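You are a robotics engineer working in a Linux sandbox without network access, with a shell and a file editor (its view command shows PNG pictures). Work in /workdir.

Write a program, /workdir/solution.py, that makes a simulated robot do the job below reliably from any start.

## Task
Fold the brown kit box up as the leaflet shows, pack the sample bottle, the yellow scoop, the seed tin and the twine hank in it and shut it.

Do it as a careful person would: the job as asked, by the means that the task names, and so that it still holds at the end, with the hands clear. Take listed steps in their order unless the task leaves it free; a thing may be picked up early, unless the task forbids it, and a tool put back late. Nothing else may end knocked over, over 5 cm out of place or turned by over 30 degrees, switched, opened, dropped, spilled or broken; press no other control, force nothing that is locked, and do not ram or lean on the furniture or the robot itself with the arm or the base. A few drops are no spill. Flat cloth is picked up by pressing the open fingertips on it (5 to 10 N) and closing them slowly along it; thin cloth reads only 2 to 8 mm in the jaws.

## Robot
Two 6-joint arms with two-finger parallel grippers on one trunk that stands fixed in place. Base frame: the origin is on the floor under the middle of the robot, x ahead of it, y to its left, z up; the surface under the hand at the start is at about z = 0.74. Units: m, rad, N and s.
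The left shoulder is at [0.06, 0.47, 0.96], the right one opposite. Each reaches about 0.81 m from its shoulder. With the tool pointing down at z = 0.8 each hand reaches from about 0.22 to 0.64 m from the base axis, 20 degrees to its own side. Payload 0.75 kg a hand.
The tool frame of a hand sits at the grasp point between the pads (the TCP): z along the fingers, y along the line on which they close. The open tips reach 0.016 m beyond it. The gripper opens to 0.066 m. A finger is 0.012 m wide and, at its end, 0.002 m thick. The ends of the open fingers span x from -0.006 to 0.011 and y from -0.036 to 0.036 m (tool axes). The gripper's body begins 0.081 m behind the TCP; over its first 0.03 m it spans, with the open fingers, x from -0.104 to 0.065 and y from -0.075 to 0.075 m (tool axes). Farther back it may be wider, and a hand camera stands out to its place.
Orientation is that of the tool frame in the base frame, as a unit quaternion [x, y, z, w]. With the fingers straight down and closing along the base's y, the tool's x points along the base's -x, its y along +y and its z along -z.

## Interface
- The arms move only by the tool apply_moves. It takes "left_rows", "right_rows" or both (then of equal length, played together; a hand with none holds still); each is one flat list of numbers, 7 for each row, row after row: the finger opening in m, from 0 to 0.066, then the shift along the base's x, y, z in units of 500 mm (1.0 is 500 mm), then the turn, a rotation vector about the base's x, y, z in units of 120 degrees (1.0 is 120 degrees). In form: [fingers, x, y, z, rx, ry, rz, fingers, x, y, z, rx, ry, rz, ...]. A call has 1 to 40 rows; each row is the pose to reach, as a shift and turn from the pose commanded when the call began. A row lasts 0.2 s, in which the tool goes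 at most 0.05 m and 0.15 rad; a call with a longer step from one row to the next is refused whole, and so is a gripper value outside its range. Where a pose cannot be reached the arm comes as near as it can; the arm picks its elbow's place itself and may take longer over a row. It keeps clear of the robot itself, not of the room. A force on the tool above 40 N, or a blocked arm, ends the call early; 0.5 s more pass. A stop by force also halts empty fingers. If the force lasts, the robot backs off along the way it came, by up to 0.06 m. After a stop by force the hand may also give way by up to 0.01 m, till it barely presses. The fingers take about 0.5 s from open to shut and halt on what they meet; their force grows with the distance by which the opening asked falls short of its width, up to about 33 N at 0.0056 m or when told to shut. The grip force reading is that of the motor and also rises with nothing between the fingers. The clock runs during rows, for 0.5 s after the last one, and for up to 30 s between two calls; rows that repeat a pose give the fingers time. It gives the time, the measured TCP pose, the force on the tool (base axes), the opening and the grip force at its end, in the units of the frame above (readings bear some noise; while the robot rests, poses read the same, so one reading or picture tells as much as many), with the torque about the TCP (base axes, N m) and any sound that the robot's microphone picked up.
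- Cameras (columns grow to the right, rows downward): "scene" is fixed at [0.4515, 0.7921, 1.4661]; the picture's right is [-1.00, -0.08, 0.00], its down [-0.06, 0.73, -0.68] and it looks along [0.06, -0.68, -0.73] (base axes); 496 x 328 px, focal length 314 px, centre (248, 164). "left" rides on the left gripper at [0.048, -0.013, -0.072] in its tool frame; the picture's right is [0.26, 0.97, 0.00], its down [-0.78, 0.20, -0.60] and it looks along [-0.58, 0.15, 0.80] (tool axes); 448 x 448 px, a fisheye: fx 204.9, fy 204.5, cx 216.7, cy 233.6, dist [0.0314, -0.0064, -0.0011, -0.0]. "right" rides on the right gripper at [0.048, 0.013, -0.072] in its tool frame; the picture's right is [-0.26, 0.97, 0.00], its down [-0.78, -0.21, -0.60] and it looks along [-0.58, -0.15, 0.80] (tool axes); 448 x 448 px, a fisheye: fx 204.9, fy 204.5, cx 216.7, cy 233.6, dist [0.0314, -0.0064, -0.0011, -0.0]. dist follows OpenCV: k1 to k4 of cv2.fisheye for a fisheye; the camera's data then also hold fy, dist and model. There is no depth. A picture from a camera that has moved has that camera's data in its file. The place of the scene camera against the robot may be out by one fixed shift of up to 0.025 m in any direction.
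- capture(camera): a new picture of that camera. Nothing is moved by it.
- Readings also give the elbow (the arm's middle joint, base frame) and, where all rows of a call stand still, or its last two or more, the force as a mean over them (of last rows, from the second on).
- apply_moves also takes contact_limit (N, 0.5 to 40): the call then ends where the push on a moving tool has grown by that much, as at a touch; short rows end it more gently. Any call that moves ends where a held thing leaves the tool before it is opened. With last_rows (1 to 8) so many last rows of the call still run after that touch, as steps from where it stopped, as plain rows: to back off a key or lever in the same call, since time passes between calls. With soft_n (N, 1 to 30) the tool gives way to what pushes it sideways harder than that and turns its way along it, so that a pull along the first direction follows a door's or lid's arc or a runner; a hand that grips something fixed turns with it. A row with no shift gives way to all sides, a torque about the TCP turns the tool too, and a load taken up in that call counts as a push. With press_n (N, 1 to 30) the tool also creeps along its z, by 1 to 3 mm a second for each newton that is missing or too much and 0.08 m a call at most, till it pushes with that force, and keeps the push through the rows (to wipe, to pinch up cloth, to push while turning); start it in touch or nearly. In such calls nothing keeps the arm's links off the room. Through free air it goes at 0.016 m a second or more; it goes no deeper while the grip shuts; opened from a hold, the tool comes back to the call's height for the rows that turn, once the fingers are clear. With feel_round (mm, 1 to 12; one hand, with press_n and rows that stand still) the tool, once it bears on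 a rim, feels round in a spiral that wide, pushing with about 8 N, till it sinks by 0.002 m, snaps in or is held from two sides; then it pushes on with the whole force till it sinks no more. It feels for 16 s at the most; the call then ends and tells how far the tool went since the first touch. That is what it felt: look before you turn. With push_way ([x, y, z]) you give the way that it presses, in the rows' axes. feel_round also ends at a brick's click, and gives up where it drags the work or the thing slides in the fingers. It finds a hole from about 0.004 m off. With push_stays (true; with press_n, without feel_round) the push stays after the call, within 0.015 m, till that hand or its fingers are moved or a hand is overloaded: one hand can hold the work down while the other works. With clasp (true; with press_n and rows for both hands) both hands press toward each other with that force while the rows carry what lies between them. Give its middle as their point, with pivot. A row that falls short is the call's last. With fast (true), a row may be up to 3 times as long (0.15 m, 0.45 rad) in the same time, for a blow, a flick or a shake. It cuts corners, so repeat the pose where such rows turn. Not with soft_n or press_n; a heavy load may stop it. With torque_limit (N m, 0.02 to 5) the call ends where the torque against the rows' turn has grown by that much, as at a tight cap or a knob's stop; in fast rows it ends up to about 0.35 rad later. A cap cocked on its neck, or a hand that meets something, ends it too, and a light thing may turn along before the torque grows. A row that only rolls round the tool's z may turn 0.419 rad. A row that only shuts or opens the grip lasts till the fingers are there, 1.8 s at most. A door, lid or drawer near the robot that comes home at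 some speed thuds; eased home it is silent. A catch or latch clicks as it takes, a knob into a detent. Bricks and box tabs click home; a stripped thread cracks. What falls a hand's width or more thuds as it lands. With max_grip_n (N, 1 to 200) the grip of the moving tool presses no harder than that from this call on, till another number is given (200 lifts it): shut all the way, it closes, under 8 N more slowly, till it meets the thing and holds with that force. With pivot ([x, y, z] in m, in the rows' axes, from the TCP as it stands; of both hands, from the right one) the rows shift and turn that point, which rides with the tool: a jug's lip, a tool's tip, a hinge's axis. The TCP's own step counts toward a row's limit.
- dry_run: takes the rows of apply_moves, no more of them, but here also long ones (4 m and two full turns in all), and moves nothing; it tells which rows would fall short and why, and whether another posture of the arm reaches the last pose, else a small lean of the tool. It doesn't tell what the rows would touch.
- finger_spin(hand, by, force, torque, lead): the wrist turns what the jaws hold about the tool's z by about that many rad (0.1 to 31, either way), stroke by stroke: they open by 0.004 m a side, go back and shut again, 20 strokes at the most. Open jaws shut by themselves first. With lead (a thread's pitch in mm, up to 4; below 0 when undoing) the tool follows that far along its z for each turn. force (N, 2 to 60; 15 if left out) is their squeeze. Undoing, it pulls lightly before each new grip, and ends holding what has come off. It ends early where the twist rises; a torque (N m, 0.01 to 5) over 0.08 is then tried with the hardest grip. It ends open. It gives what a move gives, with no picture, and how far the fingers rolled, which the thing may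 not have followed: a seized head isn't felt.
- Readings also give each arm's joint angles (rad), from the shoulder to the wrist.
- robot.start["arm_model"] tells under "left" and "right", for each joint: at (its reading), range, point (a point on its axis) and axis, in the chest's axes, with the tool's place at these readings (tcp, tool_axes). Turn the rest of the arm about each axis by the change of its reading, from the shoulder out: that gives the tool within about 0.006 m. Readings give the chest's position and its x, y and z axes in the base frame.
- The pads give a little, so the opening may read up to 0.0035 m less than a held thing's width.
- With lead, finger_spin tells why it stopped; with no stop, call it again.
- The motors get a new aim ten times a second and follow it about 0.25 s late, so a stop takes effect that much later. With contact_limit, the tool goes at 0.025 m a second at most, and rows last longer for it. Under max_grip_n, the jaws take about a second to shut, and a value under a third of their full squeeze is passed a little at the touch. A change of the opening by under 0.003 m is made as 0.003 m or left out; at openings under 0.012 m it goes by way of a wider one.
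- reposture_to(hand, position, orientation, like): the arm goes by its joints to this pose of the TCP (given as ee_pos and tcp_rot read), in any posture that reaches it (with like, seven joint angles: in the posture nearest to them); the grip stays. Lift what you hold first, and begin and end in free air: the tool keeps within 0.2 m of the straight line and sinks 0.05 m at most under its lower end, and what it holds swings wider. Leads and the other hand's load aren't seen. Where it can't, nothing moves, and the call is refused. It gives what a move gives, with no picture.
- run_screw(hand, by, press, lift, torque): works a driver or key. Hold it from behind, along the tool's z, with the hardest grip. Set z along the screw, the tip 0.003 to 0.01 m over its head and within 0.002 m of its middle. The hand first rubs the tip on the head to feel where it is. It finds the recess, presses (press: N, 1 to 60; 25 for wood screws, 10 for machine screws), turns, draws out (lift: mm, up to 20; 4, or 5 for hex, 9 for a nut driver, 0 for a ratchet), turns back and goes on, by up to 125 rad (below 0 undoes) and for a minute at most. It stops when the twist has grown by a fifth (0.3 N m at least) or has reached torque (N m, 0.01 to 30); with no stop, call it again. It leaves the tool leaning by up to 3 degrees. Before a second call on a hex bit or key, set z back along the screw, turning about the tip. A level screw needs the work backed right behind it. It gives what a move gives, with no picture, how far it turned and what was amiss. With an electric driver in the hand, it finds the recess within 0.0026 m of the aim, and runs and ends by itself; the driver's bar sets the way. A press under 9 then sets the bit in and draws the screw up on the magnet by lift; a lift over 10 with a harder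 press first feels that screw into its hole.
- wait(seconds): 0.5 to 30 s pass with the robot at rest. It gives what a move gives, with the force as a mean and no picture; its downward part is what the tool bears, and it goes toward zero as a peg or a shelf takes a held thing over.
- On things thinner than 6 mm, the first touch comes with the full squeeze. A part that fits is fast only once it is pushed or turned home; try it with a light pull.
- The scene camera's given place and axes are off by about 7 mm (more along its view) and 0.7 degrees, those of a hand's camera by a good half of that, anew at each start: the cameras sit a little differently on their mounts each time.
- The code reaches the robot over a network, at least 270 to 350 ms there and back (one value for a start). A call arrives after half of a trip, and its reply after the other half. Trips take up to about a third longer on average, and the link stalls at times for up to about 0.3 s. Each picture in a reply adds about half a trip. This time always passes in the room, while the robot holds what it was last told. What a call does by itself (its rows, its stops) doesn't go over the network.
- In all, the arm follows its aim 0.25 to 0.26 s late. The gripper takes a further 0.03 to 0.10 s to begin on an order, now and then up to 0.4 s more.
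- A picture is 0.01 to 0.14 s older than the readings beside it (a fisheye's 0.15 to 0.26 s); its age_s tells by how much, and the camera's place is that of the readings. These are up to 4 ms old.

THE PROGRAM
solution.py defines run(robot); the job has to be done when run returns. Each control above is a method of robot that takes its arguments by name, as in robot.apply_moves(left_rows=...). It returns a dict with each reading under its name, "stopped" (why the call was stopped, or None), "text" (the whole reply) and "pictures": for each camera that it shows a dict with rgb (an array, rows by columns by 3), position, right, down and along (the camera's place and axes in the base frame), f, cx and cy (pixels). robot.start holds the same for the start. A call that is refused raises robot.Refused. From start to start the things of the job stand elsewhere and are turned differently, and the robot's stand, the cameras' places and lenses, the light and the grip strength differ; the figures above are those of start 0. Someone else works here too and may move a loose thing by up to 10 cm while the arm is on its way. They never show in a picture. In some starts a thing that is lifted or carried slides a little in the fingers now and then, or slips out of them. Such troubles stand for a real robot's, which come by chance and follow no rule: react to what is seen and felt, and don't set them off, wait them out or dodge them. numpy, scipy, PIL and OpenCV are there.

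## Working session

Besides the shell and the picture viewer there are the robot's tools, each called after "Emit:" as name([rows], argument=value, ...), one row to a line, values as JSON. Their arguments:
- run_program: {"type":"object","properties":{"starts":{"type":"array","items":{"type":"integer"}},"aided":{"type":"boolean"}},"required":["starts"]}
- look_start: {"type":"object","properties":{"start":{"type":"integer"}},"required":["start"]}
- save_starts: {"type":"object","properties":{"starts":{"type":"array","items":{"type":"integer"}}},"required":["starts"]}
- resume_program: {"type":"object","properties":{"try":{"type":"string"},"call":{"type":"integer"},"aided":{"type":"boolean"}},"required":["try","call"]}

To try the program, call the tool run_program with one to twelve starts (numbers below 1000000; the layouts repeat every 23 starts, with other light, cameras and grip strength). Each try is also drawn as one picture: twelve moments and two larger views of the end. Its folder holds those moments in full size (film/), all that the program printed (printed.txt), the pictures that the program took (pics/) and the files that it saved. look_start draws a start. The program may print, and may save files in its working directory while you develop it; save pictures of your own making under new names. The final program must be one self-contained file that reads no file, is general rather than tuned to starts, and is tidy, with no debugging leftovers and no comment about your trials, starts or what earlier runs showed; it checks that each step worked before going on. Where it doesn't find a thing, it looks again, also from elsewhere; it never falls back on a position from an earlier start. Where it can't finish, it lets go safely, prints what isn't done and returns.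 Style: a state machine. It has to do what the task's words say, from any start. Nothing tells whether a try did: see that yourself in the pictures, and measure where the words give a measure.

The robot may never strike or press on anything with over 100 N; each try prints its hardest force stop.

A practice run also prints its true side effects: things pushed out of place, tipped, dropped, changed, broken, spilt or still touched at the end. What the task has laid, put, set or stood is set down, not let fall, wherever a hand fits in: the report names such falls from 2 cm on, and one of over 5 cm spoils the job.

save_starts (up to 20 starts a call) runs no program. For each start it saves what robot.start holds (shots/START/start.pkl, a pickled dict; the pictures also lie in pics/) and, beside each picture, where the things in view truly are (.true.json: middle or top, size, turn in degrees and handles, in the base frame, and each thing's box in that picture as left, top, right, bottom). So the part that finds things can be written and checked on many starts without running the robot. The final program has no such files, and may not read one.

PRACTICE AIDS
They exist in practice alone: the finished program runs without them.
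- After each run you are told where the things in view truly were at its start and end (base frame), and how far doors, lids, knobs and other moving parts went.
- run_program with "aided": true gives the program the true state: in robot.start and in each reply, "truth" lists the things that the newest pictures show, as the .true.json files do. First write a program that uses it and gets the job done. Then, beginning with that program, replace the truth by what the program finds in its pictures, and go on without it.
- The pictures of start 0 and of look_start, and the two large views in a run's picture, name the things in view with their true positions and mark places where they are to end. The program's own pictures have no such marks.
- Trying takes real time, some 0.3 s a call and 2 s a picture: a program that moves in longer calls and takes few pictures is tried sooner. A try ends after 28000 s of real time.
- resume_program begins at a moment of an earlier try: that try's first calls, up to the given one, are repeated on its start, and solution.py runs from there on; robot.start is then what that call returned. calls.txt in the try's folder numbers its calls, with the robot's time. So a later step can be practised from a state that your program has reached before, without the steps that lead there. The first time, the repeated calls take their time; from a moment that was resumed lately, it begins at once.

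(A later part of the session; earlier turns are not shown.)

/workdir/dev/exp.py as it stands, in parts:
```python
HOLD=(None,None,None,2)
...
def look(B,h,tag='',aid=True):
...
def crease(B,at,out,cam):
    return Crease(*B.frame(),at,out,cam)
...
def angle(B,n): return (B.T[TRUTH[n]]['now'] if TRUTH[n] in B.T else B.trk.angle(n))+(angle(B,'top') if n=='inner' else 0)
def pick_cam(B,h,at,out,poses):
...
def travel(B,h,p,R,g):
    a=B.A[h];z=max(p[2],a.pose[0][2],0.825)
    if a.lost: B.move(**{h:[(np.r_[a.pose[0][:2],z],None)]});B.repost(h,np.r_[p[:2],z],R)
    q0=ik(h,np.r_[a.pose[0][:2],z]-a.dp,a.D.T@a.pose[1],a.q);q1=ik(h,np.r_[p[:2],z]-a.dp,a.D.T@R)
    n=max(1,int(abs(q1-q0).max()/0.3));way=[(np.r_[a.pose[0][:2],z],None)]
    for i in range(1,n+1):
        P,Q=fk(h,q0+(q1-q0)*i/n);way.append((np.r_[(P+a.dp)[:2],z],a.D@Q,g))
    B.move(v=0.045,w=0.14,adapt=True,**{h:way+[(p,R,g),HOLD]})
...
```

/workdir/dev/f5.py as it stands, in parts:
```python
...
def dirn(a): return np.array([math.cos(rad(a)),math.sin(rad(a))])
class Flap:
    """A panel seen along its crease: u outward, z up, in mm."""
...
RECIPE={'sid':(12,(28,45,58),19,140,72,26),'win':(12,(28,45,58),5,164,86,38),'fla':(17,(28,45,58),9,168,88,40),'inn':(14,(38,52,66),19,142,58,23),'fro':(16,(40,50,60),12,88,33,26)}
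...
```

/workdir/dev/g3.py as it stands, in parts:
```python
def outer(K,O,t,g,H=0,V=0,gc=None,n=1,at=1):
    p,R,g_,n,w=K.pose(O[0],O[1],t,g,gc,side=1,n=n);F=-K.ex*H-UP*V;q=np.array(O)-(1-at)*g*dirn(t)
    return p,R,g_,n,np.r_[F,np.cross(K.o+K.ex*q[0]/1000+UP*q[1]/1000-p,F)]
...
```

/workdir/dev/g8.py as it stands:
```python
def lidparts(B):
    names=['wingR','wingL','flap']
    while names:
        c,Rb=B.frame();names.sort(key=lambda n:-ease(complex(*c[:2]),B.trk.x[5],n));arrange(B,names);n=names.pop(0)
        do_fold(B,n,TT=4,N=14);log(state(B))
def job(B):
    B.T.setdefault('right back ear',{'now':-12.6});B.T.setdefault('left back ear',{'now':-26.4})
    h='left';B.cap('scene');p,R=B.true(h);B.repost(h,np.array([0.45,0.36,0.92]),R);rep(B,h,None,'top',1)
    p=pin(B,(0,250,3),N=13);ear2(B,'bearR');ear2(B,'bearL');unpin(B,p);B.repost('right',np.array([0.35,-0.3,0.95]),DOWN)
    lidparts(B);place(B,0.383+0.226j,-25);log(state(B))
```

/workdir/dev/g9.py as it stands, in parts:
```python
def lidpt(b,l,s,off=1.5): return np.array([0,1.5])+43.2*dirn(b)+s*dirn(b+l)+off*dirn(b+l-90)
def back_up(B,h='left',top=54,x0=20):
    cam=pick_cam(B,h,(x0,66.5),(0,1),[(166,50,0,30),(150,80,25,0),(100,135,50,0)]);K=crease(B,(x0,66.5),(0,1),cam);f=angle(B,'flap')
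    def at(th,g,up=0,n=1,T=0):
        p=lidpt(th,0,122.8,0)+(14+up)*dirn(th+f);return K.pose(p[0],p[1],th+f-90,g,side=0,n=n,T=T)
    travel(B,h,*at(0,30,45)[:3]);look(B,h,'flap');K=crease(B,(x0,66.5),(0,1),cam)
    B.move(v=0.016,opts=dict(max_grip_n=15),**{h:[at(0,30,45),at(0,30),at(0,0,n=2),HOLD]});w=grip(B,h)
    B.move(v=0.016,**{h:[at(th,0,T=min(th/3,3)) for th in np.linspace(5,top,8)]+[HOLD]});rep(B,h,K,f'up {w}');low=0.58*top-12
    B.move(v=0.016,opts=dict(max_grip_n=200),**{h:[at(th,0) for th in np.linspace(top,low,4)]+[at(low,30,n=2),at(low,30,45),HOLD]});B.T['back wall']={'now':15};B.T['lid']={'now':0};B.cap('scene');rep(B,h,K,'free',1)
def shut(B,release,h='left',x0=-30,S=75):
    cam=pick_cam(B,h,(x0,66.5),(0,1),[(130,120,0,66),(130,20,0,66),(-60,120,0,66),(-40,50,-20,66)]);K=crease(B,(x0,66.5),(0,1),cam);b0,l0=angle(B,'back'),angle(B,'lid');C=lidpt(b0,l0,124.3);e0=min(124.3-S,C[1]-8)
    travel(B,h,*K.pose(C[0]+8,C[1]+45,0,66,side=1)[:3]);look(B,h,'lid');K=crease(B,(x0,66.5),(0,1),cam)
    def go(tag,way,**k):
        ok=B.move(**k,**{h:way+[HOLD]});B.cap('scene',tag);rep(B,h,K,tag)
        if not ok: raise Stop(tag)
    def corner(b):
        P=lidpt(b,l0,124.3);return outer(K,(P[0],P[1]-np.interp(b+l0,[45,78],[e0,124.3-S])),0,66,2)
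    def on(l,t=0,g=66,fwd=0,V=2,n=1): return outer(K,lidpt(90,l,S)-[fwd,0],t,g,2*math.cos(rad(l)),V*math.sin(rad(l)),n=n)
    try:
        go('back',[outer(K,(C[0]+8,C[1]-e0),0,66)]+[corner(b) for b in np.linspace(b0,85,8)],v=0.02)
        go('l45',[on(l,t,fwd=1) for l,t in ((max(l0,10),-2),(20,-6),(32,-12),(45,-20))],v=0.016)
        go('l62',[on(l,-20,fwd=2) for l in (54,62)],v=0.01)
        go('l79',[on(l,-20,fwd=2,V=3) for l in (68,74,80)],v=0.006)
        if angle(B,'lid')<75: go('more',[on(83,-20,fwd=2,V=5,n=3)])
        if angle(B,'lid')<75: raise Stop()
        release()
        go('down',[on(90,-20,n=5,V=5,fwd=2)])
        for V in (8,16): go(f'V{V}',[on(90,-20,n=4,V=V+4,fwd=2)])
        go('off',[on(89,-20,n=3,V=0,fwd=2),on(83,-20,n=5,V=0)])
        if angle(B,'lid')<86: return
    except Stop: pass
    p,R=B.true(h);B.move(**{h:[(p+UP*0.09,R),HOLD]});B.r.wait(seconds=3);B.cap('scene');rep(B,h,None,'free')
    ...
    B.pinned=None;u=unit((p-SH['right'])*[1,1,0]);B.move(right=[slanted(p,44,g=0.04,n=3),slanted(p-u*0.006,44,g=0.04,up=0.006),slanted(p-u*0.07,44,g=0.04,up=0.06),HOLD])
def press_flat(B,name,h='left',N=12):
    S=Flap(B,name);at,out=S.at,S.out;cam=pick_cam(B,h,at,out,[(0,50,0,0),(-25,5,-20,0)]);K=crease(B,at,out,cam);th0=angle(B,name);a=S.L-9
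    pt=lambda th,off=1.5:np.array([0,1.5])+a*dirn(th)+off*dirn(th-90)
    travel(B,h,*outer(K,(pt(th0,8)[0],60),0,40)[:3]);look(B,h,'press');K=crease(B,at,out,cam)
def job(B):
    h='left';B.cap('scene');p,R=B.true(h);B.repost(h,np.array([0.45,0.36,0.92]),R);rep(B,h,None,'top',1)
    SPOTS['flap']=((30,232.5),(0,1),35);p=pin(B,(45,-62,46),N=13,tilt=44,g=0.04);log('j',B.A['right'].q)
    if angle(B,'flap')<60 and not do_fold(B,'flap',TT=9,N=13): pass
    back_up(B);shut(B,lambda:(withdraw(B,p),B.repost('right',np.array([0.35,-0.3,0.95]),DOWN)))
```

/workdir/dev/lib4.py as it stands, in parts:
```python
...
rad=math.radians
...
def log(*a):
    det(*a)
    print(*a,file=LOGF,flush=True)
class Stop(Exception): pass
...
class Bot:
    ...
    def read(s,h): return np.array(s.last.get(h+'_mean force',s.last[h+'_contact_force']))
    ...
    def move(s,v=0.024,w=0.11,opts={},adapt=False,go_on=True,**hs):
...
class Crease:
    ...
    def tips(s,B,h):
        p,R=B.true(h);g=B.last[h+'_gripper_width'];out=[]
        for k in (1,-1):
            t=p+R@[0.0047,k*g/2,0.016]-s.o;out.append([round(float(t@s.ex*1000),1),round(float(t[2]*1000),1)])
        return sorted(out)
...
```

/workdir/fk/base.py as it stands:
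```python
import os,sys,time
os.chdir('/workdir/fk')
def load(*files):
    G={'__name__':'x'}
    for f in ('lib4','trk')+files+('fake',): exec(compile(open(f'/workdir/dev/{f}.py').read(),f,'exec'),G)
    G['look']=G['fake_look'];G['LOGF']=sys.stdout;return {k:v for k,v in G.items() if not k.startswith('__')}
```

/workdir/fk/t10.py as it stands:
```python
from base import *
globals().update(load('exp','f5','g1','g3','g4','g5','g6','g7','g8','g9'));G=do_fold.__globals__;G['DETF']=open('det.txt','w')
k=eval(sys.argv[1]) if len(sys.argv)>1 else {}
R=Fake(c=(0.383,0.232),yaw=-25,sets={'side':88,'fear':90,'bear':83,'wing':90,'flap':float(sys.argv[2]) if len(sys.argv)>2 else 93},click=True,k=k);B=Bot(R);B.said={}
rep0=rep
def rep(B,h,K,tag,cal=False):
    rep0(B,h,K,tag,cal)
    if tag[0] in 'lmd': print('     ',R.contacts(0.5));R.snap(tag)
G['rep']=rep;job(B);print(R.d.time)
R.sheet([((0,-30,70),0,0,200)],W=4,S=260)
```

View /workdir/v/f.png

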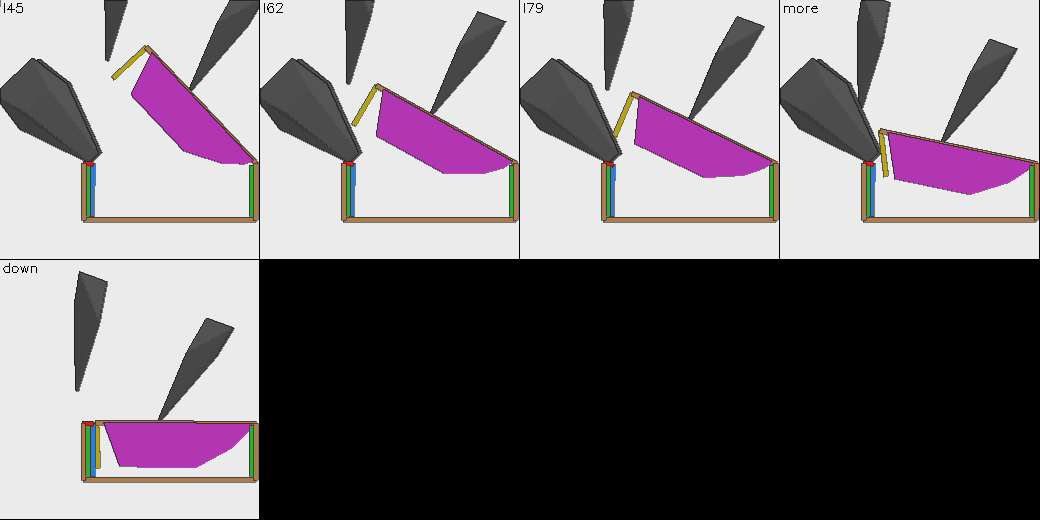

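```bash
cd /workdir && python - <<'E'
s=open('dev/g9.py').read()
a=s.index("def press_flat");b=s.index("def job")
s=s[:a]+'''def press_flat(B,name,h='left',N=12):
    S=Flap(B,name);at,out=S.at,S.out;cam=pick_cam(B,h,at,out,[(0,50,0,66),(-55,5,-6,66)]);K=crease(B,at,out,cam);th0=angle(B,name);a=S.L-10
    pt=lambda th,off=1.5:np.array([0,1.5])+a*dirn(th)+off*dirn(th-90);arc=lambda th,P,n=1:outer(K,np.maximum(pt(th),[-99,6]),-6,40,P*math.sin(rad(th)),-P*math.cos(rad(th)),n=n)
    travel(B,h,*outer(K,(pt(th0,8)[0],55),-6,40)[:3]);look(B,h,'press');K=crease(B,at,out,cam);P=lambda th:9*(th-th0)/(165-th0)
    B.move(v=0.01,**{h:[outer(K,pt(th0,8),-6,40)]+[arc(th,P(th)) for th in np.linspace(th0,170,8)]+[arc(176,N+2,3),HOLD]});rep(B,h,K,'flat')
    B.move(v=0.012,**{h:[arc(th,P(th)*0.7) for th in np.linspace(165,102,6)]+[outer(K,pt(100,8),-6,40),outer(K,(pt(100,8)[0],55),-6,40),HOLD]});rep(B,h,K,'free',1)
'''+s[b:]
s=s.replace("    back_up(B);shut","    press_flat(B,'flap');back_up(B);shut").replace("(45,-62,46)","(45,-63,46)")
open('dev/g9.py','w').write(s)
E
cd fk; python t10.py {} 88 2>&1 | cut -c1-200 | sed -n 3,22p
```

```text
flat [[-65.1, 7.3], [-25.4, 3.2]] 11:1,-2,11 g 39.9 0.0 box 383,231,0 -24 t0 fro=90.3 top=90.4 fla=179.8 siR=90.4 feR=90.5 siL=90.4 feL=90.5 
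free [[-35.8, 60.0], [4.0, 55.8]] 8:0,-0,0 g 40.0 0.0 box 383,231,0 -24 t0 fla=102.9 (200, 0.9)
up (2.8, 9.3) [[83.8, 140.9], [84.9, 143.5]] 6:3,1,1 g 2.8 9.3 box 383,231,1 -24 t1 bac=41.1 lid=15.3 fla=102.2 siR=90.0 feR=90.3 beR=86.6 siL=90.0 feL=90.3 beL=86.6 
free [[112.1, 99.0], [137.5, 115.0]] 8:-0,-0,0 g 30.0 0.0 box 383,231,0 -24 t0 fro=89.5 top=90.6 bac=16.7 lid=2.3 fla=101.9 feR=90.2 beR=86.4 feL=90.2 beL=86.4 (200, 0.9)
back [[-54.3, 121.7], [11.7, 121.7]] 3:2,0,1 g 66.0 0.0 box 382,230,0 -24 t0 fro=90.3 bac=72.0 lid=19.2 fla=100.6 feR=90.3 beR=88.7 feL=90.3 beL=88.7 
l45 [[-115.2, 124.3], [-53.2, 101.6]] 5:1,-0,4 g 66.0 0.0 box 382,230,0 -24 t0 top=90.5 bac=90.3 lid=42.9 fla=100.2 beR=90.1 beL=90.1 
      front-fearR:1 front-fearL:1 top-fearR:2 top-fearL:2 top-Rf1:6 top-Rf-1:7 back-bearR:1 back-bearL:1 lid-Lf1:3
l62 [[-129.8, 106.1], [-67.8, 83.5]] 4:1,-0,3 g 66.0 0.0 box 382,230,0 -24 t0 lid=60.4 fla=100.0 
      top-fearR:2 top-fearL:2 top-Rf1:6 top-Rf-1:7 lid-Lf1:3
l79 [[-137.6, 85.0], [-75.7, 62.4]] 6:1,0,6 g 65.9 0.0 box 382,230,0 -24 t0 top=90.6 bac=89.7 lid=78.2 fla=106.9 beR=89.7 beL=89.7 
      top-fearR:2 top-fearL:2 top-Rf1:8 top-Rf-1:6 lid-Lf1:5 flap-Rf1:1
down [[-139.7, 69.4], [-78.0, 46.8]] 6:-1,-1,5 g 65.7 0.0 box 382,230,0 -24 t0 fro=89.8 top=90.0 bac=90.5 lid=89.6 fla=101.8 feR=90.2 beR=90.1 wiR=90.2 feL=90.2 beL=90.1 wiL=90.2 
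      back-bearR:7 back-bearL:7 lid-Lf1:4 wingR-bearR:8 wingL-bearL:8
V8 [[-139.4, 68.6], [-77.8, 46.2]] 10:-1,-1,11 g 65.6 0.0 box 382,230,0 -24 t0 lid=90.1 fla=101.3 wiR=90.3 wiL=90.3 
V16 [[-138.3, 64.2], [-76.9, 42.2]] 14:-1,-2,15 g 65.2 0.0 box 381,232,0 -24 t0 fro=90.0 bac=90.6 lid=92.9 fla=101.5 beL=90.2 
off [[-137.5, 80.6], [-75.7, 57.9]] 7:-0,1,3 g 65.9 0.0 box 381,231,0 -24 t0 fro=89.9 bac=89.9 lid=81.5 fla=101.1 beR=89.8 beL=89.8 
60.500000000027974
```

```bash
cd /workdir && python - <<'E'
s=open('dev/g9.py').read()
s=s.replace("        if angle(B,'lid')<86: return\n","        if angle(B,'lid')<84: return\n")
open('dev/g9.py','w').write(s)
E
bash mk.sh dev/lib4.py dev/trk.py dev/exp.py dev/f5.py dev/g1.py dev/g3.py dev/g4.py dev/g5.py dev/g6.py dev/g7.py dev/g8.py dev/g9.py; cat >> solution.py <<'E'
job0=job
def job(B):
    for n,a in (('lid flap',2),('right lid wing',87.9),('left lid wing',90),('right back ear',84),('left back ear',82)): B.T.setdefault(n,{'now':a})
    job0(B)
E
```

```text
(no output)
```

Emit:
resume_program(try="056_start0", call=436, aided=true)

```text
start 0: the program ran to its end; ended at 939 s after 66 calls; force stops 0; side effects: kit lid is still touched; picture: runs/059_start0/film.png
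truly, at the start (base frame, m): brown kit box middle [0.47, 0.252, 0.741], turned -11.0 degrees; sample bottle middle [0.573, -0.021, 0.759], turned -90.0 degrees; brown kit box inside top [0.47, 0.254, 0.743], turned -11.0 degrees; yellow scoop middle [0.574, -0.127, 0.759], turned -90.0 degrees; seed tin middle [0.488, -0.013, 0.759], turned -90.0 degrees; twine hank middle [0.489, -0.123, 0.759], turned -90.0 degrees; brown kit box left front ear middle [0.332, 0.187, 0.741], turned to -0.0 degrees (shut 90.0, open 0.0); brown kit box left side middle [0.349, 0.276, 0.741], turned to 0.0 degrees (shut 90.0, open 0.0); brown kit box wall top middle [0.448, 0.141, 0.741], turned to -0.0 degrees (shut 90.0, open 0.0); brown kit box inner wall middle [0.444, 0.117, 0.741], turned to -0.0 degrees (shut 90.0, open 0.0); brown kit box front wall middle [0.453, 0.166, 0.741], turned to -0.0 degrees (shut 90.0, open 0.0); goods board middle [0.528, -0.068, 0.748], turned -90.0 degrees; brown kit box left back ear middle [0.366, 0.362, 0.741], turned to 0.0 degrees (shut 90.0, open 0.0); brown kit box back wall middle [0.487, 0.339, 0.741], turned to -0.0 degrees (shut 90.0, open 0.0); brown kit box right front ear middle [0.574, 0.14, 0.741], turned to -0.0 degrees (shut 90.0, open 0.0); brown kit box right side middle [0.591, 0.229, 0.741], turned to 0.0 degrees (shut 90.0, open 0.0)
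truly, at the end (base frame, m): brown kit box middle [0.382, 0.233, 0.741], turned -24.0 degrees; sample bottle middle [0.573, -0.021, 0.759], turned -90.0 degrees; yellow scoop middle [0.574, -0.127, 0.759], turned -90.0 degrees; seed tin middle [0.488, -0.013, 0.759], turned -90.0 degrees; twine hank middle [0.489, -0.123, 0.759], turned -90.0 degrees; brown kit box lid flap middle [0.361, 0.185, 0.79], turned to 98.2 degrees (shut 90.0, open 0.0); brown kit box lid middle [0.386, 0.241, 0.796], turned to 83.2 degrees (shut 90.0, open 0.0); brown kit box wall top middle [0.356, 0.175, 0.785], turned to 84.7 degrees (shut 90.0, open 0.0); brown kit box inner wall middle [0.357, 0.178, 0.764], turned to 94.3 degrees (shut 90.0, open 0.0); brown kit box front wall middle [0.355, 0.172, 0.763], turned to 89.3 degrees (shut 90.0, open 0.0); brown kit box left lid wing middle [0.295, 0.276, 0.781], turned to 90.0 degrees (shut 90.0, open 0.0); brown kit box left side middle [0.289, 0.274, 0.763], turned to 89.5 degrees (shut 90.0, open 0.0); brown kit box back wall middle [0.41, 0.295, 0.763], turned to 86.0 degrees (shut 90.0, open 0.0); brown kit box left back ear middle [0.337, 0.322, 0.763], turned to 89.2 degrees (shut 90.0, open 0.0); brown kit box right lid wing middle [0.472, 0.196, 0.781], turned to 87.9 degrees (shut 90.0, open 0.0); brown kit box right side middle [0.475, 0.191, 0.763], turned to 89.5 degrees (shut 90.0, open 0.0)
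truly, parts that move: brown kit box left front ear turns from 90 (shut) to 0 (open) degrees: -0 at the start, -0 to 90.1 on the way, 90 at the end; brown kit box left side turns from 90 (shut) to 0 (open) degrees: 0 at the start, 0 to 89.5 on the way, 89.5 at the end; brown kit box wall top turns from 90 (shut) to 0 (open) degrees: -0 at the start, -0 to 85 on the way, 84.7 at the end; brown kit box inner wall turns from 90 (shut) to 0 (open) degrees: -0 at the start, -0 to 94.3 on the way, 94.3 at the end; brown kit box front wall turns from 90 (shut) to 0 (open) degrees: -0 at the start, -0 to 90.6 on the way, 89.3 at the end; brown kit box left back ear turns from 90 (shut) to 0 (open) degrees: 0 at the start, 0 to 90 on the way, 89.2 at the end; brown kit box back wall turns from 90 (shut) to 0 (open) degrees: -0 at the start, -0.1 to 90.6 on the way, 86 at the end; brown kit box right front ear turns from 90 (shut) to 0 (open) degrees: -0 at the start, -0 to 90.2 on the way, 89.9 at the end
```

```bash
cd /workdir && grep -v "held\|seg" $(ls -dt runs/*/ | head -1)det.txt | cut -c1-170 | tail -n +9
```

```text
  17.8 I[-30.5, 1.0] s0 18:-1,1,19 [] -> 168 163 [] (6.0, 16.5) 25:4,-4,25 [-28.2, 3.4] 49 
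flap psi70 r0.45 2 B>46 18 Z>163 = 90 in 33s
flat [[-69.7, 7.6], [-29.4, 3.0]] 25:1,-5,24 g 40.6 0.1 box 383,233,1 -25 t0 fro=89.5 top=84.9 inn=94.1 fla=172.0 siR=88.9 feR=89.6 beR=84.0 
free [[-36.0, 60.5], [5.2, 56.4]] 8:0,0,0 g 41.4 0.0 box 383,233,1 -25 t0 fro=90.0 fla=98.4 feR=90.0 (85, 0.8)
up (2.0, 16.9) [[79.8, 141.9], [80.7, 143.7]] 8:4,3,1 g 2.0 17.3 box 383,233,2 -25 t1 fro=90.6 top=84.8 inn=94.2 bac=42.3 lid=13.8 fla=96.5 beR=84.7 
free [[117.3, 102.1], [143.5, 116.3]] 9:0,1,0 g 29.8 0.1 box 383,234,1 -25 t0 fro=89.3 bac=15.0 fla=98.5 beR=84.4 (50, 0.85)
back [[-51.7, 120.1], [14.3, 119.8]] 5:2,2,-1 g 66.0 0.1 box 382,233,1 -24 t0 fro=90.6 bac=76.8 lid=10.3 fla=98.4 feL=90.1 beL=88.4 
l45 [[-115.2, 119.7], [-53.1, 97.3]] 3:1,2,1 g 66.0 0.1 box 382,233,1 -24 t0 bac=90.6 lid=42.4 siL=89.0 feL=90.0 
l62 [[-130.7, 102.8], [-68.7, 80.2]] 4:2,3,2 g 66.0 0.0 box 382,233,1 -24 t0 lid=59.5 
l79 [[-138.5, 79.6], [-76.5, 56.9]] 7:-1,-5,3 g 66.0 0.1 box 382,233,1 -24 t0 fro=90.5 lid=78.1 fla=98.3 
down [[-139.0, 62.7], [-77.2, 40.2]] 4:-0,5,0 g 65.8 0.1 box 381,234,0 -24 t0 fro=89.3 top=84.7 inn=94.3 bac=90.5 lid=91.1 fla=98.2 siL=89.2 beL=90.0 
V8 [[-138.7, 62.1], [-76.6, 39.6]] 9:-2,-4,9 g 66.0 0.1 box 381,235,0 -24 t0 bac=90.4 lid=91.8 siL=89.3 beL=89.8 
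V16 [[-137.4, 59.9], [-76.0, 37.9]] 18:-1,-2,20 g 65.2 0.0 box 380,235,0 -24 t0 bac=90.5 lid=92.9 fla=98.4 siL=89.5 beL=89.9 
off [[-136.4, 79.3], [-74.5, 56.5]] 8:0,2,1 g 66.0 0.1 box 382,233,0 -24 t0 bac=86.0 lid=83.2 fla=98.2 beL=89.2 
```

```bash
cd /workdir
python - <<'E'
s=open('dev/g9.py').read()
a=s.index("        go('l79'");b=s.index("    except Stop")
s=s[:a]+'''        release();go('l68',[on(l,t,fwd=2,V=3) for l,t in ((64,-8),(66,5),(68,18))],v=0.01);look(B,h,'l68');K=crease(B,(x0,66.5),(0,1),cam)
        g=lambda l,t,u:(lidpt(90,l,S)[0]-u)/math.cos(rad(t))
        go('push',[on(69,18,g(69,18,-120),n=3)])
        go('in',[on(74,17,g(74,17,-120),n=2),on(78,12,g(78,12,-121),n=2,V=3)])
        if angle(B,'lid')<74: raise Stop()
        go('down',[on(82,4,62,n=2,V=4,fwd=1),on(88,-6,62,n=4,V=5,fwd=2)])
        go('l90',[on(90,-6,62,n=2,V=5,fwd=2)]);go('V',[on(90,-6,62,n=4,V=14,fwd=2)])
        go('off',[on(89,-6,62,n=3,V=0,fwd=2),on(81,-6,62,n=5,V=0)])
        if angle(B,'lid')<84: return
'''+s[b:]
s=s.replace("press_flat(B,'flap');back_up","back_up").replace("(-40,50,-20,66)]","(-40,50,-20,66),(-120,50,18,50)]")
open('dev/g9.py','w').write(s)
E
cd fk; python t10.py {} 82 2>&1 | cut -c1-200 | grep -v "^     " | sed -n 6,22p; cd ..
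bash mk.sh dev/lib4.py dev/trk.py dev/exp.py dev/f5.py dev/g1.py dev/g3.py dev/g4.py dev/g5.py dev/g6.py dev/g7.py dev/g8.py dev/g9.py; cat >> solution.py <<'E'
job0=job
def job(B):
    RECIPE['fla']=(17,(28,45,58),9,152,70,40)
    for n,a in (('lid flap',2),('right lid wing',87.9),('left lid wing',90),('right back ear',84),('left back ear',82)): B.T.setdefault(n,{'now':a})
    job0(B)
E
```

```text
l45 [[-115.2, 124.0], [-53.2, 101.4]] 5:2,0,3 g 66.0 0.0 box 382,230,0 -24 t0 bac=90.3 lid=42.9 fla=83.2 beR=90.1 beL=90.1 
l62 [[-129.8, 106.0], [-67.8, 83.3]] 4:1,-0,3 g 66.0 0.0 box 382,230,0 -24 t0 lid=60.4 fla=83.0 
l68 [[-134.5, 54.9], [-71.7, 75.3]] 5:1,0,3 g 66.0 0.0 box 382,230,0 -24 t0 fro=90.0 top=90.0 bac=90.2 lid=67.2 fla=82.7 feR=90.2 beR=90.0 feL=90.3 beL=90.0 
push [[-120.6, 62.2], [-68.5, 79.3]] 5:1,2,7 g 54.9 5.9 box 381,229,0 -24 t0 bac=90.0 lid=64.0 fla=100.9 beR=89.8 beL=89.8 
in [[-123.6, 53.9], [-73.9, 64.3]] 6:-0,-1,4 g 50.8 2.2 box 381,229,0 -24 t0 bac=89.3 lid=76.9 fla=96.9 beR=89.7 beL=89.7 
down [[-136.9, 55.6], [-75.2, 49.3]] 6:1,-1,5 g 62.0 0.2 box 381,229,0 -24 t0 fro=89.8 top=90.4 inn=90.4 bac=90.4 lid=87.3 fla=91.5 feR=90.1 beR=90.1 feL=90.2 beL=90.1 
l90 [[-137.2, 53.0], [-75.5, 46.6]] 6:1,-1,5 g 62.0 0.0 box 381,229,0 -24 t0 fro=89.7 top=90.3 inn=90.3 bac=90.5 lid=89.4 fla=89.7 siR=90.1 wiR=90.2 siL=90.1 wiL=90.2 
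V [[-137.2, 50.8], [-75.6, 44.4]] 10:0,-2,11 g 61.9 0.0 box 381,229,0 -24 t0 fro=89.8 top=90.2 inn=90.2 lid=91.1 fla=88.1 siR=90.0 wiR=90.3 siL=90.0 wiL=90.3 
off [[-136.0, 65.8], [-74.4, 59.3]] 8:0,-0,1 g 62.0 0.0 box 381,229,0 -24 t0 fro=89.4 bac=89.7 lid=80.2 fla=95.5 feR=90.0 beR=89.7 wiR=90.2 feL=90.1 beL=89.7 wiL=90.2 
55.00000000002125
```

Emit:
resume_program(try="056_start0", call=436, aided=true)

```text
start 0: the program ran to its end; ended at 932 s after 61 calls; force stops 0; side effects: none; picture: runs/060_start0/film.png
truly, at the start (base frame, m): brown kit box middle [0.47, 0.252, 0.741], turned -11.0 degrees; sample bottle middle [0.573, -0.021, 0.759], turned -90.0 degrees; brown kit box inside top [0.47, 0.254, 0.743], turned -11.0 degrees; yellow scoop middle [0.574, -0.127, 0.759], turned -90.0 degrees; seed tin middle [0.488, -0.013, 0.759], turned -90.0 degrees; twine hank middle [0.489, -0.123, 0.759], turned -90.0 degrees; brown kit box left front ear middle [0.332, 0.187, 0.741], turned to -0.0 degrees (shut 90.0, open 0.0); brown kit box left side middle [0.349, 0.276, 0.741], turned to 0.0 degrees (shut 90.0, open 0.0); brown kit box wall top middle [0.448, 0.141, 0.741], turned to -0.0 degrees (shut 90.0, open 0.0); brown kit box inner wall middle [0.444, 0.117, 0.741], turned to -0.0 degrees (shut 90.0, open 0.0); brown kit box front wall middle [0.453, 0.166, 0.741], turned to -0.0 degrees (shut 90.0, open 0.0); goods board middle [0.528, -0.068, 0.748], turned -90.0 degrees; brown kit box left back ear middle [0.366, 0.362, 0.741], turned to 0.0 degrees (shut 90.0, open 0.0); brown kit box back wall middle [0.487, 0.339, 0.741], turned to -0.0 degrees (shut 90.0, open 0.0); brown kit box right front ear middle [0.574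, 0.14, 0.741], turned to -0.0 degrees (shut 90.0, open 0.0); brown kit box right side middle [0.591, 0.229, 0.741], turned to 0.0 degrees (shut 90.0, open 0.0)
truly, at the end (base frame, m): brown kit box middle [0.355, 0.143, 0.741], turned -11.0 degrees; sample bottle middle [0.573, -0.021, 0.759], turned -90.0 degrees; brown kit box inside top [0.356, 0.145, 0.743], turned -11.0 degrees; yellow scoop middle [0.574, -0.127, 0.759], turned -90.0 degrees; seed tin middle [0.488, -0.013, 0.759], turned -90.0 degrees; twine hank middle [0.489, -0.123, 0.759], turned -90.0 degrees; brown kit box lid flap middle [0.372, 0.226, 0.899], turned to 87.1 degrees (shut 90.0, open 0.0); brown kit box lid middle [0.374, 0.239, 0.836], turned to 36.0 degrees (shut 90.0, open 0.0); brown kit box left lid wing middle [0.276, 0.242, 0.84], turned to 90.0 degrees (shut 90.0, open 0.0); brown kit box right lid wing middle [0.467, 0.205, 0.84], turned to 87.9 degrees (shut 90.0, open 0.0); brown kit box back wall middle [0.371, 0.222, 0.758], turned to 50.4 degrees (shut 90.0, open 0.0); brown kit box left back ear middle [0.292, 0.222, 0.763], turned to 85.9 degrees (shut 90.0, open 0.0); brown kit box right back ear middle [0.444, 0.192, 0.763], turned to 85.8 degrees (shut 90.0, open 0.0); brown kit box left side middle [0.255, 0.163, 0.763], turned to 88.9 degrees (shut 90.0, open 0.0); brown kit box wall top middle [0.343, 0.081, 0.785], turned to 84.7 degrees (shut 90.0, open 0.0); brown kit box inner wall middle [0.344, 0.085, 0.764], turned to 94.3 degrees (shut 90.0, open 0.0)
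truly, parts that move: brown kit box left front ear turns from 90 (shut) to 0 (open) degrees: -0 at the start, -0 to 90.1 on the way, 89.5 at the end; brown kit box left side turns from 90 (shut) to 0 (open) degrees: 0 at the start, 0 to 89.4 on the way, 88.9 at the end; brown kit box wall top turns from 90 (shut) to 0 (open) degrees: -0 at the start, -0 to 85 on the way, 84.7 at the end; brown kit box inner wall turns from 90 (shut) to 0 (open) degrees: -0 at the start, -0 to 94.3 on the way, 94.3 at the end; brown kit box front wall turns from 90 (shut) to 0 (open) degrees: -0 at the start, -0 to 90.6 on the way, 89.3 at the end; brown kit box left back ear turns from 90 (shut) to 0 (open) degrees: 0 at the start, 0 to 90.1 on the way, 85.9 at the end; brown kit box back wall turns from 90 (shut) to 0 (open) degrees: -0 at the start, -0.1 to 90.6 on the way, 50.4 at the end; brown kit box right front ear turns from 90 (shut) to 0 (open) degrees: -0 at the start, -0 to 90.1 on the way, 89.8 at the end
```

```bash
cd /workdir && grep -v "held\|seg" $(ls -dt runs/*/ | head -1)det.txt | cut -c1-170 | tail -n +9
```

```text
  17.0 I[-30.1, 0.9] s-0 18:-0,-0,19 [] -> 152 158 [] (7.8, 0.0) 21:5,-3,20 [-26.2, 4.8] 49 
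flap psi70 r0.45 2 B>46 17 Z>158 = 87 in 33s
up (2.0, 17.6) [[81.1, 144.2], [82.4, 145.7]] 7:3,3,1 g 2.0 17.5 box 382,233,1 -24 t1 fro=90.3 top=84.8 inn=94.1 bac=42.1 lid=14.1 fla=85.8 siR=88.9 feR=90.1 beR=84.7 
free [[127.2, 109.1], [155.7, 117.8]] 8:-0,1,0 g 29.8 0.0 box 382,234,1 -24 t0 fro=89.3 inn=94.2 bac=15.3 fla=86.8 beR=84.4 (61, 0.84)
back [[-52.7, 120.3], [13.3, 120.0]] 6:2,4,-1 g 66.0 0.1 box 381,232,1 -24 t0 fro=90.6 top=84.7 inn=94.3 bac=77.1 lid=10.3 fla=87.0 feL=90.1 beL=88.4 
l45 [[-115.2, 119.8], [-53.2, 97.3]] 4:2,5,-1 g 66.0 0.0 box 381,232,1 -24 t0 bac=90.6 lid=42.3 siL=88.9 
l62 [[-130.2, 102.3], [-68.2, 79.6]] 2:1,1,1 g 66.0 0.0 box 381,232,1 -24 t0 lid=59.7 fla=86.9 
l68 [[-135.0, 52.7], [-72.1, 72.7]] 12:5,7,2 g 66.0 0.0 box 381,232,0 -23 t0 fro=89.3 lid=65.7 feL=89.5 beL=90.0 
push [[-120.7, 65.2], [-68.2, 82.2]] 12:2,3,15 g 55.2 11.1 box 382,226,0 -22 t0 lid=59.4 fla=102.7 
in [[-120.1, 63.9], [-70.9, 74.8]] 20:-0,3,22 g 50.4 5.7 box 378,210,0 -22 t0 lid=59.2 fla=131.9 beL=90.1 
free  8:-1,2,-6 g 48.8 0.1 box 355,143,0 -11 t0 bac=50.4 lid=36.0 fla=87.1 beR=85.8 beL=85.9 
```

```bash
cd /workdir && python - <<'E'
s=open('dev/g9.py').read()
a=s.index("        release();go('l68'");b=s.index("        if angle(B,'lid')<74")
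s=s[:a]+'''        release();go('l68',[on(l,t,fwd=2,V=3) for l,t in ((64,-8),(66,0),(68,6))],v=0.01)
        tip=K.tips(B,h)[1];l=angle(B,'lid');dz=tip[1]-lidpt(90,l,-tip[0]/math.sin(rad(l)))[1];log('dz',dz);K.o=K.o+UP*dz/1000
        g=lambda l,t,u:(lidpt(90,l,S)[0]-1-u)/math.cos(rad(t))
        go('push',[on(70,6,66,fwd=1,V=3,n=2),on(70,6,g(70,6,-119.5),n=3,fwd=1,V=3)])
        go('in',[on(74,6,g(74,6,-119.5),n=2,fwd=1,V=3),on(78,6,g(78,6,-121),n=2,V=3,fwd=1)])
'''+s[b:]
open('dev/g9.py','w').write(s)
E
cd fk; python t10.py {} 82 2>&1 | cut -c1-200 | grep -v "^     " | sed -n 8,12p; cd ..
cat > dev/x2.py <<'E'
job0=job
def job(B):
    RECIPE['fla']=(17,(28,45,58),9,152,70,40)
    for n,a in (('lid flap',2),('right lid wing',87.9),('left lid wing',90),('right back ear',84),('left back ear',82)): B.T.setdefault(n,{'now':a})
    job0(B)
E
bash mk.sh dev/lib4.py dev/trk.py dev/exp.py dev/f5.py dev/g1.py dev/g3.py dev/g4.py dev/g5.py dev/g6.py dev/g7.py dev/g8.py dev/g9.py dev/x2.py
```

```text
l68 [[-137.3, 68.5], [-71.7, 75.3]] 4:1,0,3 g 66.0 0.0 box 382,230,0 -24 t0 fro=90.0 top=90.0 bac=90.2 lid=67.2 fla=82.7 feR=90.2 beR=90.0 feL=90.3 beL=90.0 
dz -0.9226994418065146
push [[-123.1, 68.4], [-73.7, 73.3]] 5:-1,-0,3 g 49.6 2.7 box 381,229,0 -24 t0 bac=88.3 lid=71.6 fla=98.9 beR=89.7 beL=89.7 
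in [[-124.1, 60.2], [-77.5, 64.9]] 6:-1,0,5 g 46.9 3.8 box 381,229,0 -24 t0 bac=89.3 lid=77.3 fla=102.8 
down [[-138.2, 56.0], [-76.6, 49.5]] 6:0,-1,5 g 62.0 0.0 box 381,229,0 -24 t0 fro=89.8 top=90.4 inn=90.4 bac=90.4 lid=87.8 fla=91.1 siR=90.1 feR=90.1 beR=90.1 siL=90.1 feL=90.1 beL=90.1 
```

Emit:
resume_program(try="056_start0", call=436, aided=true)

```text
start 0: the program ran to its end; ended at 940 s after 70 calls; force stops 0; side effects: kit flap is still touched; picture: runs/061_start0/film.png
truly, at the start (base frame, m): brown kit box middle [0.47, 0.252, 0.741], turned -11.0 degrees; sample bottle middle [0.573, -0.021, 0.759], turned -90.0 degrees; brown kit box inside top [0.47, 0.254, 0.743], turned -11.0 degrees; yellow scoop middle [0.574, -0.127, 0.759], turned -90.0 degrees; seed tin middle [0.488, -0.013, 0.759], turned -90.0 degrees; twine hank middle [0.489, -0.123, 0.759], turned -90.0 degrees; brown kit box left front ear middle [0.332, 0.187, 0.741], turned to -0.0 degrees (shut 90.0, open 0.0); brown kit box left side middle [0.349, 0.276, 0.741], turned to 0.0 degrees (shut 90.0, open 0.0); brown kit box wall top middle [0.448, 0.141, 0.741], turned to -0.0 degrees (shut 90.0, open 0.0); brown kit box inner wall middle [0.444, 0.117, 0.741], turned to -0.0 degrees (shut 90.0, open 0.0); brown kit box front wall middle [0.453, 0.166, 0.741], turned to -0.0 degrees (shut 90.0, open 0.0); goods board middle [0.528, -0.068, 0.748], turned -90.0 degrees; brown kit box left back ear middle [0.366, 0.362, 0.741], turned to 0.0 degrees (shut 90.0, open 0.0); brown kit box back wall middle [0.487, 0.339, 0.741], turned to -0.0 degrees (shut 90.0, open 0.0); brown kit box right front ear middle [0.574, 0.14, 0.741], turned to -0.0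 degrees (shut 90.0, open 0.0); brown kit box right side middle [0.591, 0.229, 0.741], turned to 0.0 degrees (shut 90.0, open 0.0)
truly, at the end (base frame, m): brown kit box middle [0.369, 0.208, 0.741], turned -16.0 degrees; sample bottle middle [0.573, -0.021, 0.759], turned -90.0 degrees; yellow scoop middle [0.574, -0.127, 0.759], turned -90.0 degrees; seed tin middle [0.488, -0.013, 0.759], turned -90.0 degrees; twine hank middle [0.489, -0.123, 0.759], turned -90.0 degrees; brown kit box lid flap middle [0.373, 0.22, 0.877], turned to 87.9 degrees (shut 90.0, open 0.0); brown kit box lid middle [0.386, 0.264, 0.832], turned to 60.2 degrees (shut 90.0, open 0.0); brown kit box left lid wing middle [0.288, 0.277, 0.826], turned to 90.0 degrees (shut 90.0, open 0.0); brown kit box wall top middle [0.351, 0.148, 0.785], turned to 84.6 degrees (shut 90.0, open 0.0); brown kit box inner wall middle [0.352, 0.151, 0.764], turned to 94.4 degrees (shut 90.0, open 0.0); brown kit box front wall middle [0.35, 0.144, 0.763], turned to 89.3 degrees (shut 90.0, open 0.0); brown kit box left side middle [0.272, 0.237, 0.763], turned to 89.6 degrees (shut 90.0, open 0.0); brown kit box back wall middle [0.391, 0.283, 0.76], turned to 59.5 degrees (shut 90.0, open 0.0); brown kit box right side middle [0.467, 0.18, 0.763], turned to 89.5 degrees (shut 90.0, open 0.0); goods board middle [0.528, -0.068, 0.748], turned -90.0 degrees; red tray middle [0.714, -0.39, 0.752], turned -90.0 degrees
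truly, parts that move: brown kit box left front ear turns from 90 (shut) to 0 (open) degrees: -0 at the start, -0 to 90 on the way, 89.5 at the end; brown kit box left side turns from 90 (shut) to 0 (open) degrees: 0 at the start, 0 to 89.6 on the way, 89.6 at the end; brown kit box wall top turns from 90 (shut) to 0 (open) degrees: -0 at the start, -0 to 85 on the way, 84.6 at the end; brown kit box inner wall turns from 90 (shut) to 0 (open) degrees: -0 at the start, -0 to 94.4 on the way, 94.4 at the end; brown kit box front wall turns from 90 (shut) to 0 (open) degrees: -0 at the start, -0 to 90.6 on the way, 89.3 at the end; brown kit box left back ear turns from 90 (shut) to 0 (open) degrees: 0 at the start, 0 to 92 on the way, 87.2 at the end; brown kit box back wall turns from 90 (shut) to 0 (open) degrees: -0 at the start, -0.1 to 90.6 on the way, 59.5 at the end; brown kit box right front ear turns from 90 (shut) to 0 (open) degrees: -0 at the start, -0 to 90.2 on the way, 89.8 at the end
```

```bash
cd /workdir && grep -v "held\|seg" $(ls -dt runs/*/ | head -1)det.txt | cut -c1-170 | tail -n +15
```

```text
l62 [[-130.2, 101.3], [-68.3, 78.6]] 3:2,3,0 g 66.0 0.0 box 382,233,1 -24 t0 fro=90.5 lid=59.4 fla=87.8 
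l68 [[-137.4, 65.1], [-71.7, 71.8]] 11:4,6,2 g 66.0 0.0 box 381,234,0 -23 t0 fro=89.3 top=84.6 inn=94.4 lid=65.6 feL=89.5 beL=90.0 
dz -6.790587963538144
push [[-121.9, 65.3], [-73.0, 70.4]] 5:-0,0,3 g 49.2 0.4 box 382,236,0 -23 t0 bac=89.9 lid=73.7 fla=105.5 beL=89.5 
in [[-121.6, 53.7], [-74.0, 58.9]] 4:-2,-3,3 g 47.8 5.8 box 382,237,0 -24 t0 bac=88.0 lid=84.6 fla=106.7 beL=89.4 
down [[-138.5, 52.0], [-77.1, 45.6]] 6:-0,-1,5 g 61.8 0.1 box 381,232,0 -24 t0 bac=90.3 lid=92.1 fla=88.2 siL=89.4 beL=91.7 
l90 [[-138.1, 51.1], [-76.9, 44.7]] 13:2,7,11 g 61.6 0.1 box 381,233,0 -24 t0 bac=90.5 lid=92.6 fla=88.0 siL=89.5 beL=92.0 
V [[-138.2, 51.1], [-77.0, 44.7]] 21:2,8,21 g 61.6 0.1 box 381,233,0 -24 t0 siL=89.6 
off [[-136.1, 65.0], [-74.6, 58.5]] 8:1,2,1 g 61.8 0.0 box 381,232,0 -24 t0 bac=86.3 lid=86.1 fla=90.6 beL=89.3 
free  8:-1,2,1 g 61.8 0.1 box 369,208,0 -16 t0 bac=59.5 lid=60.2 fla=87.9 beL=87.2 
```

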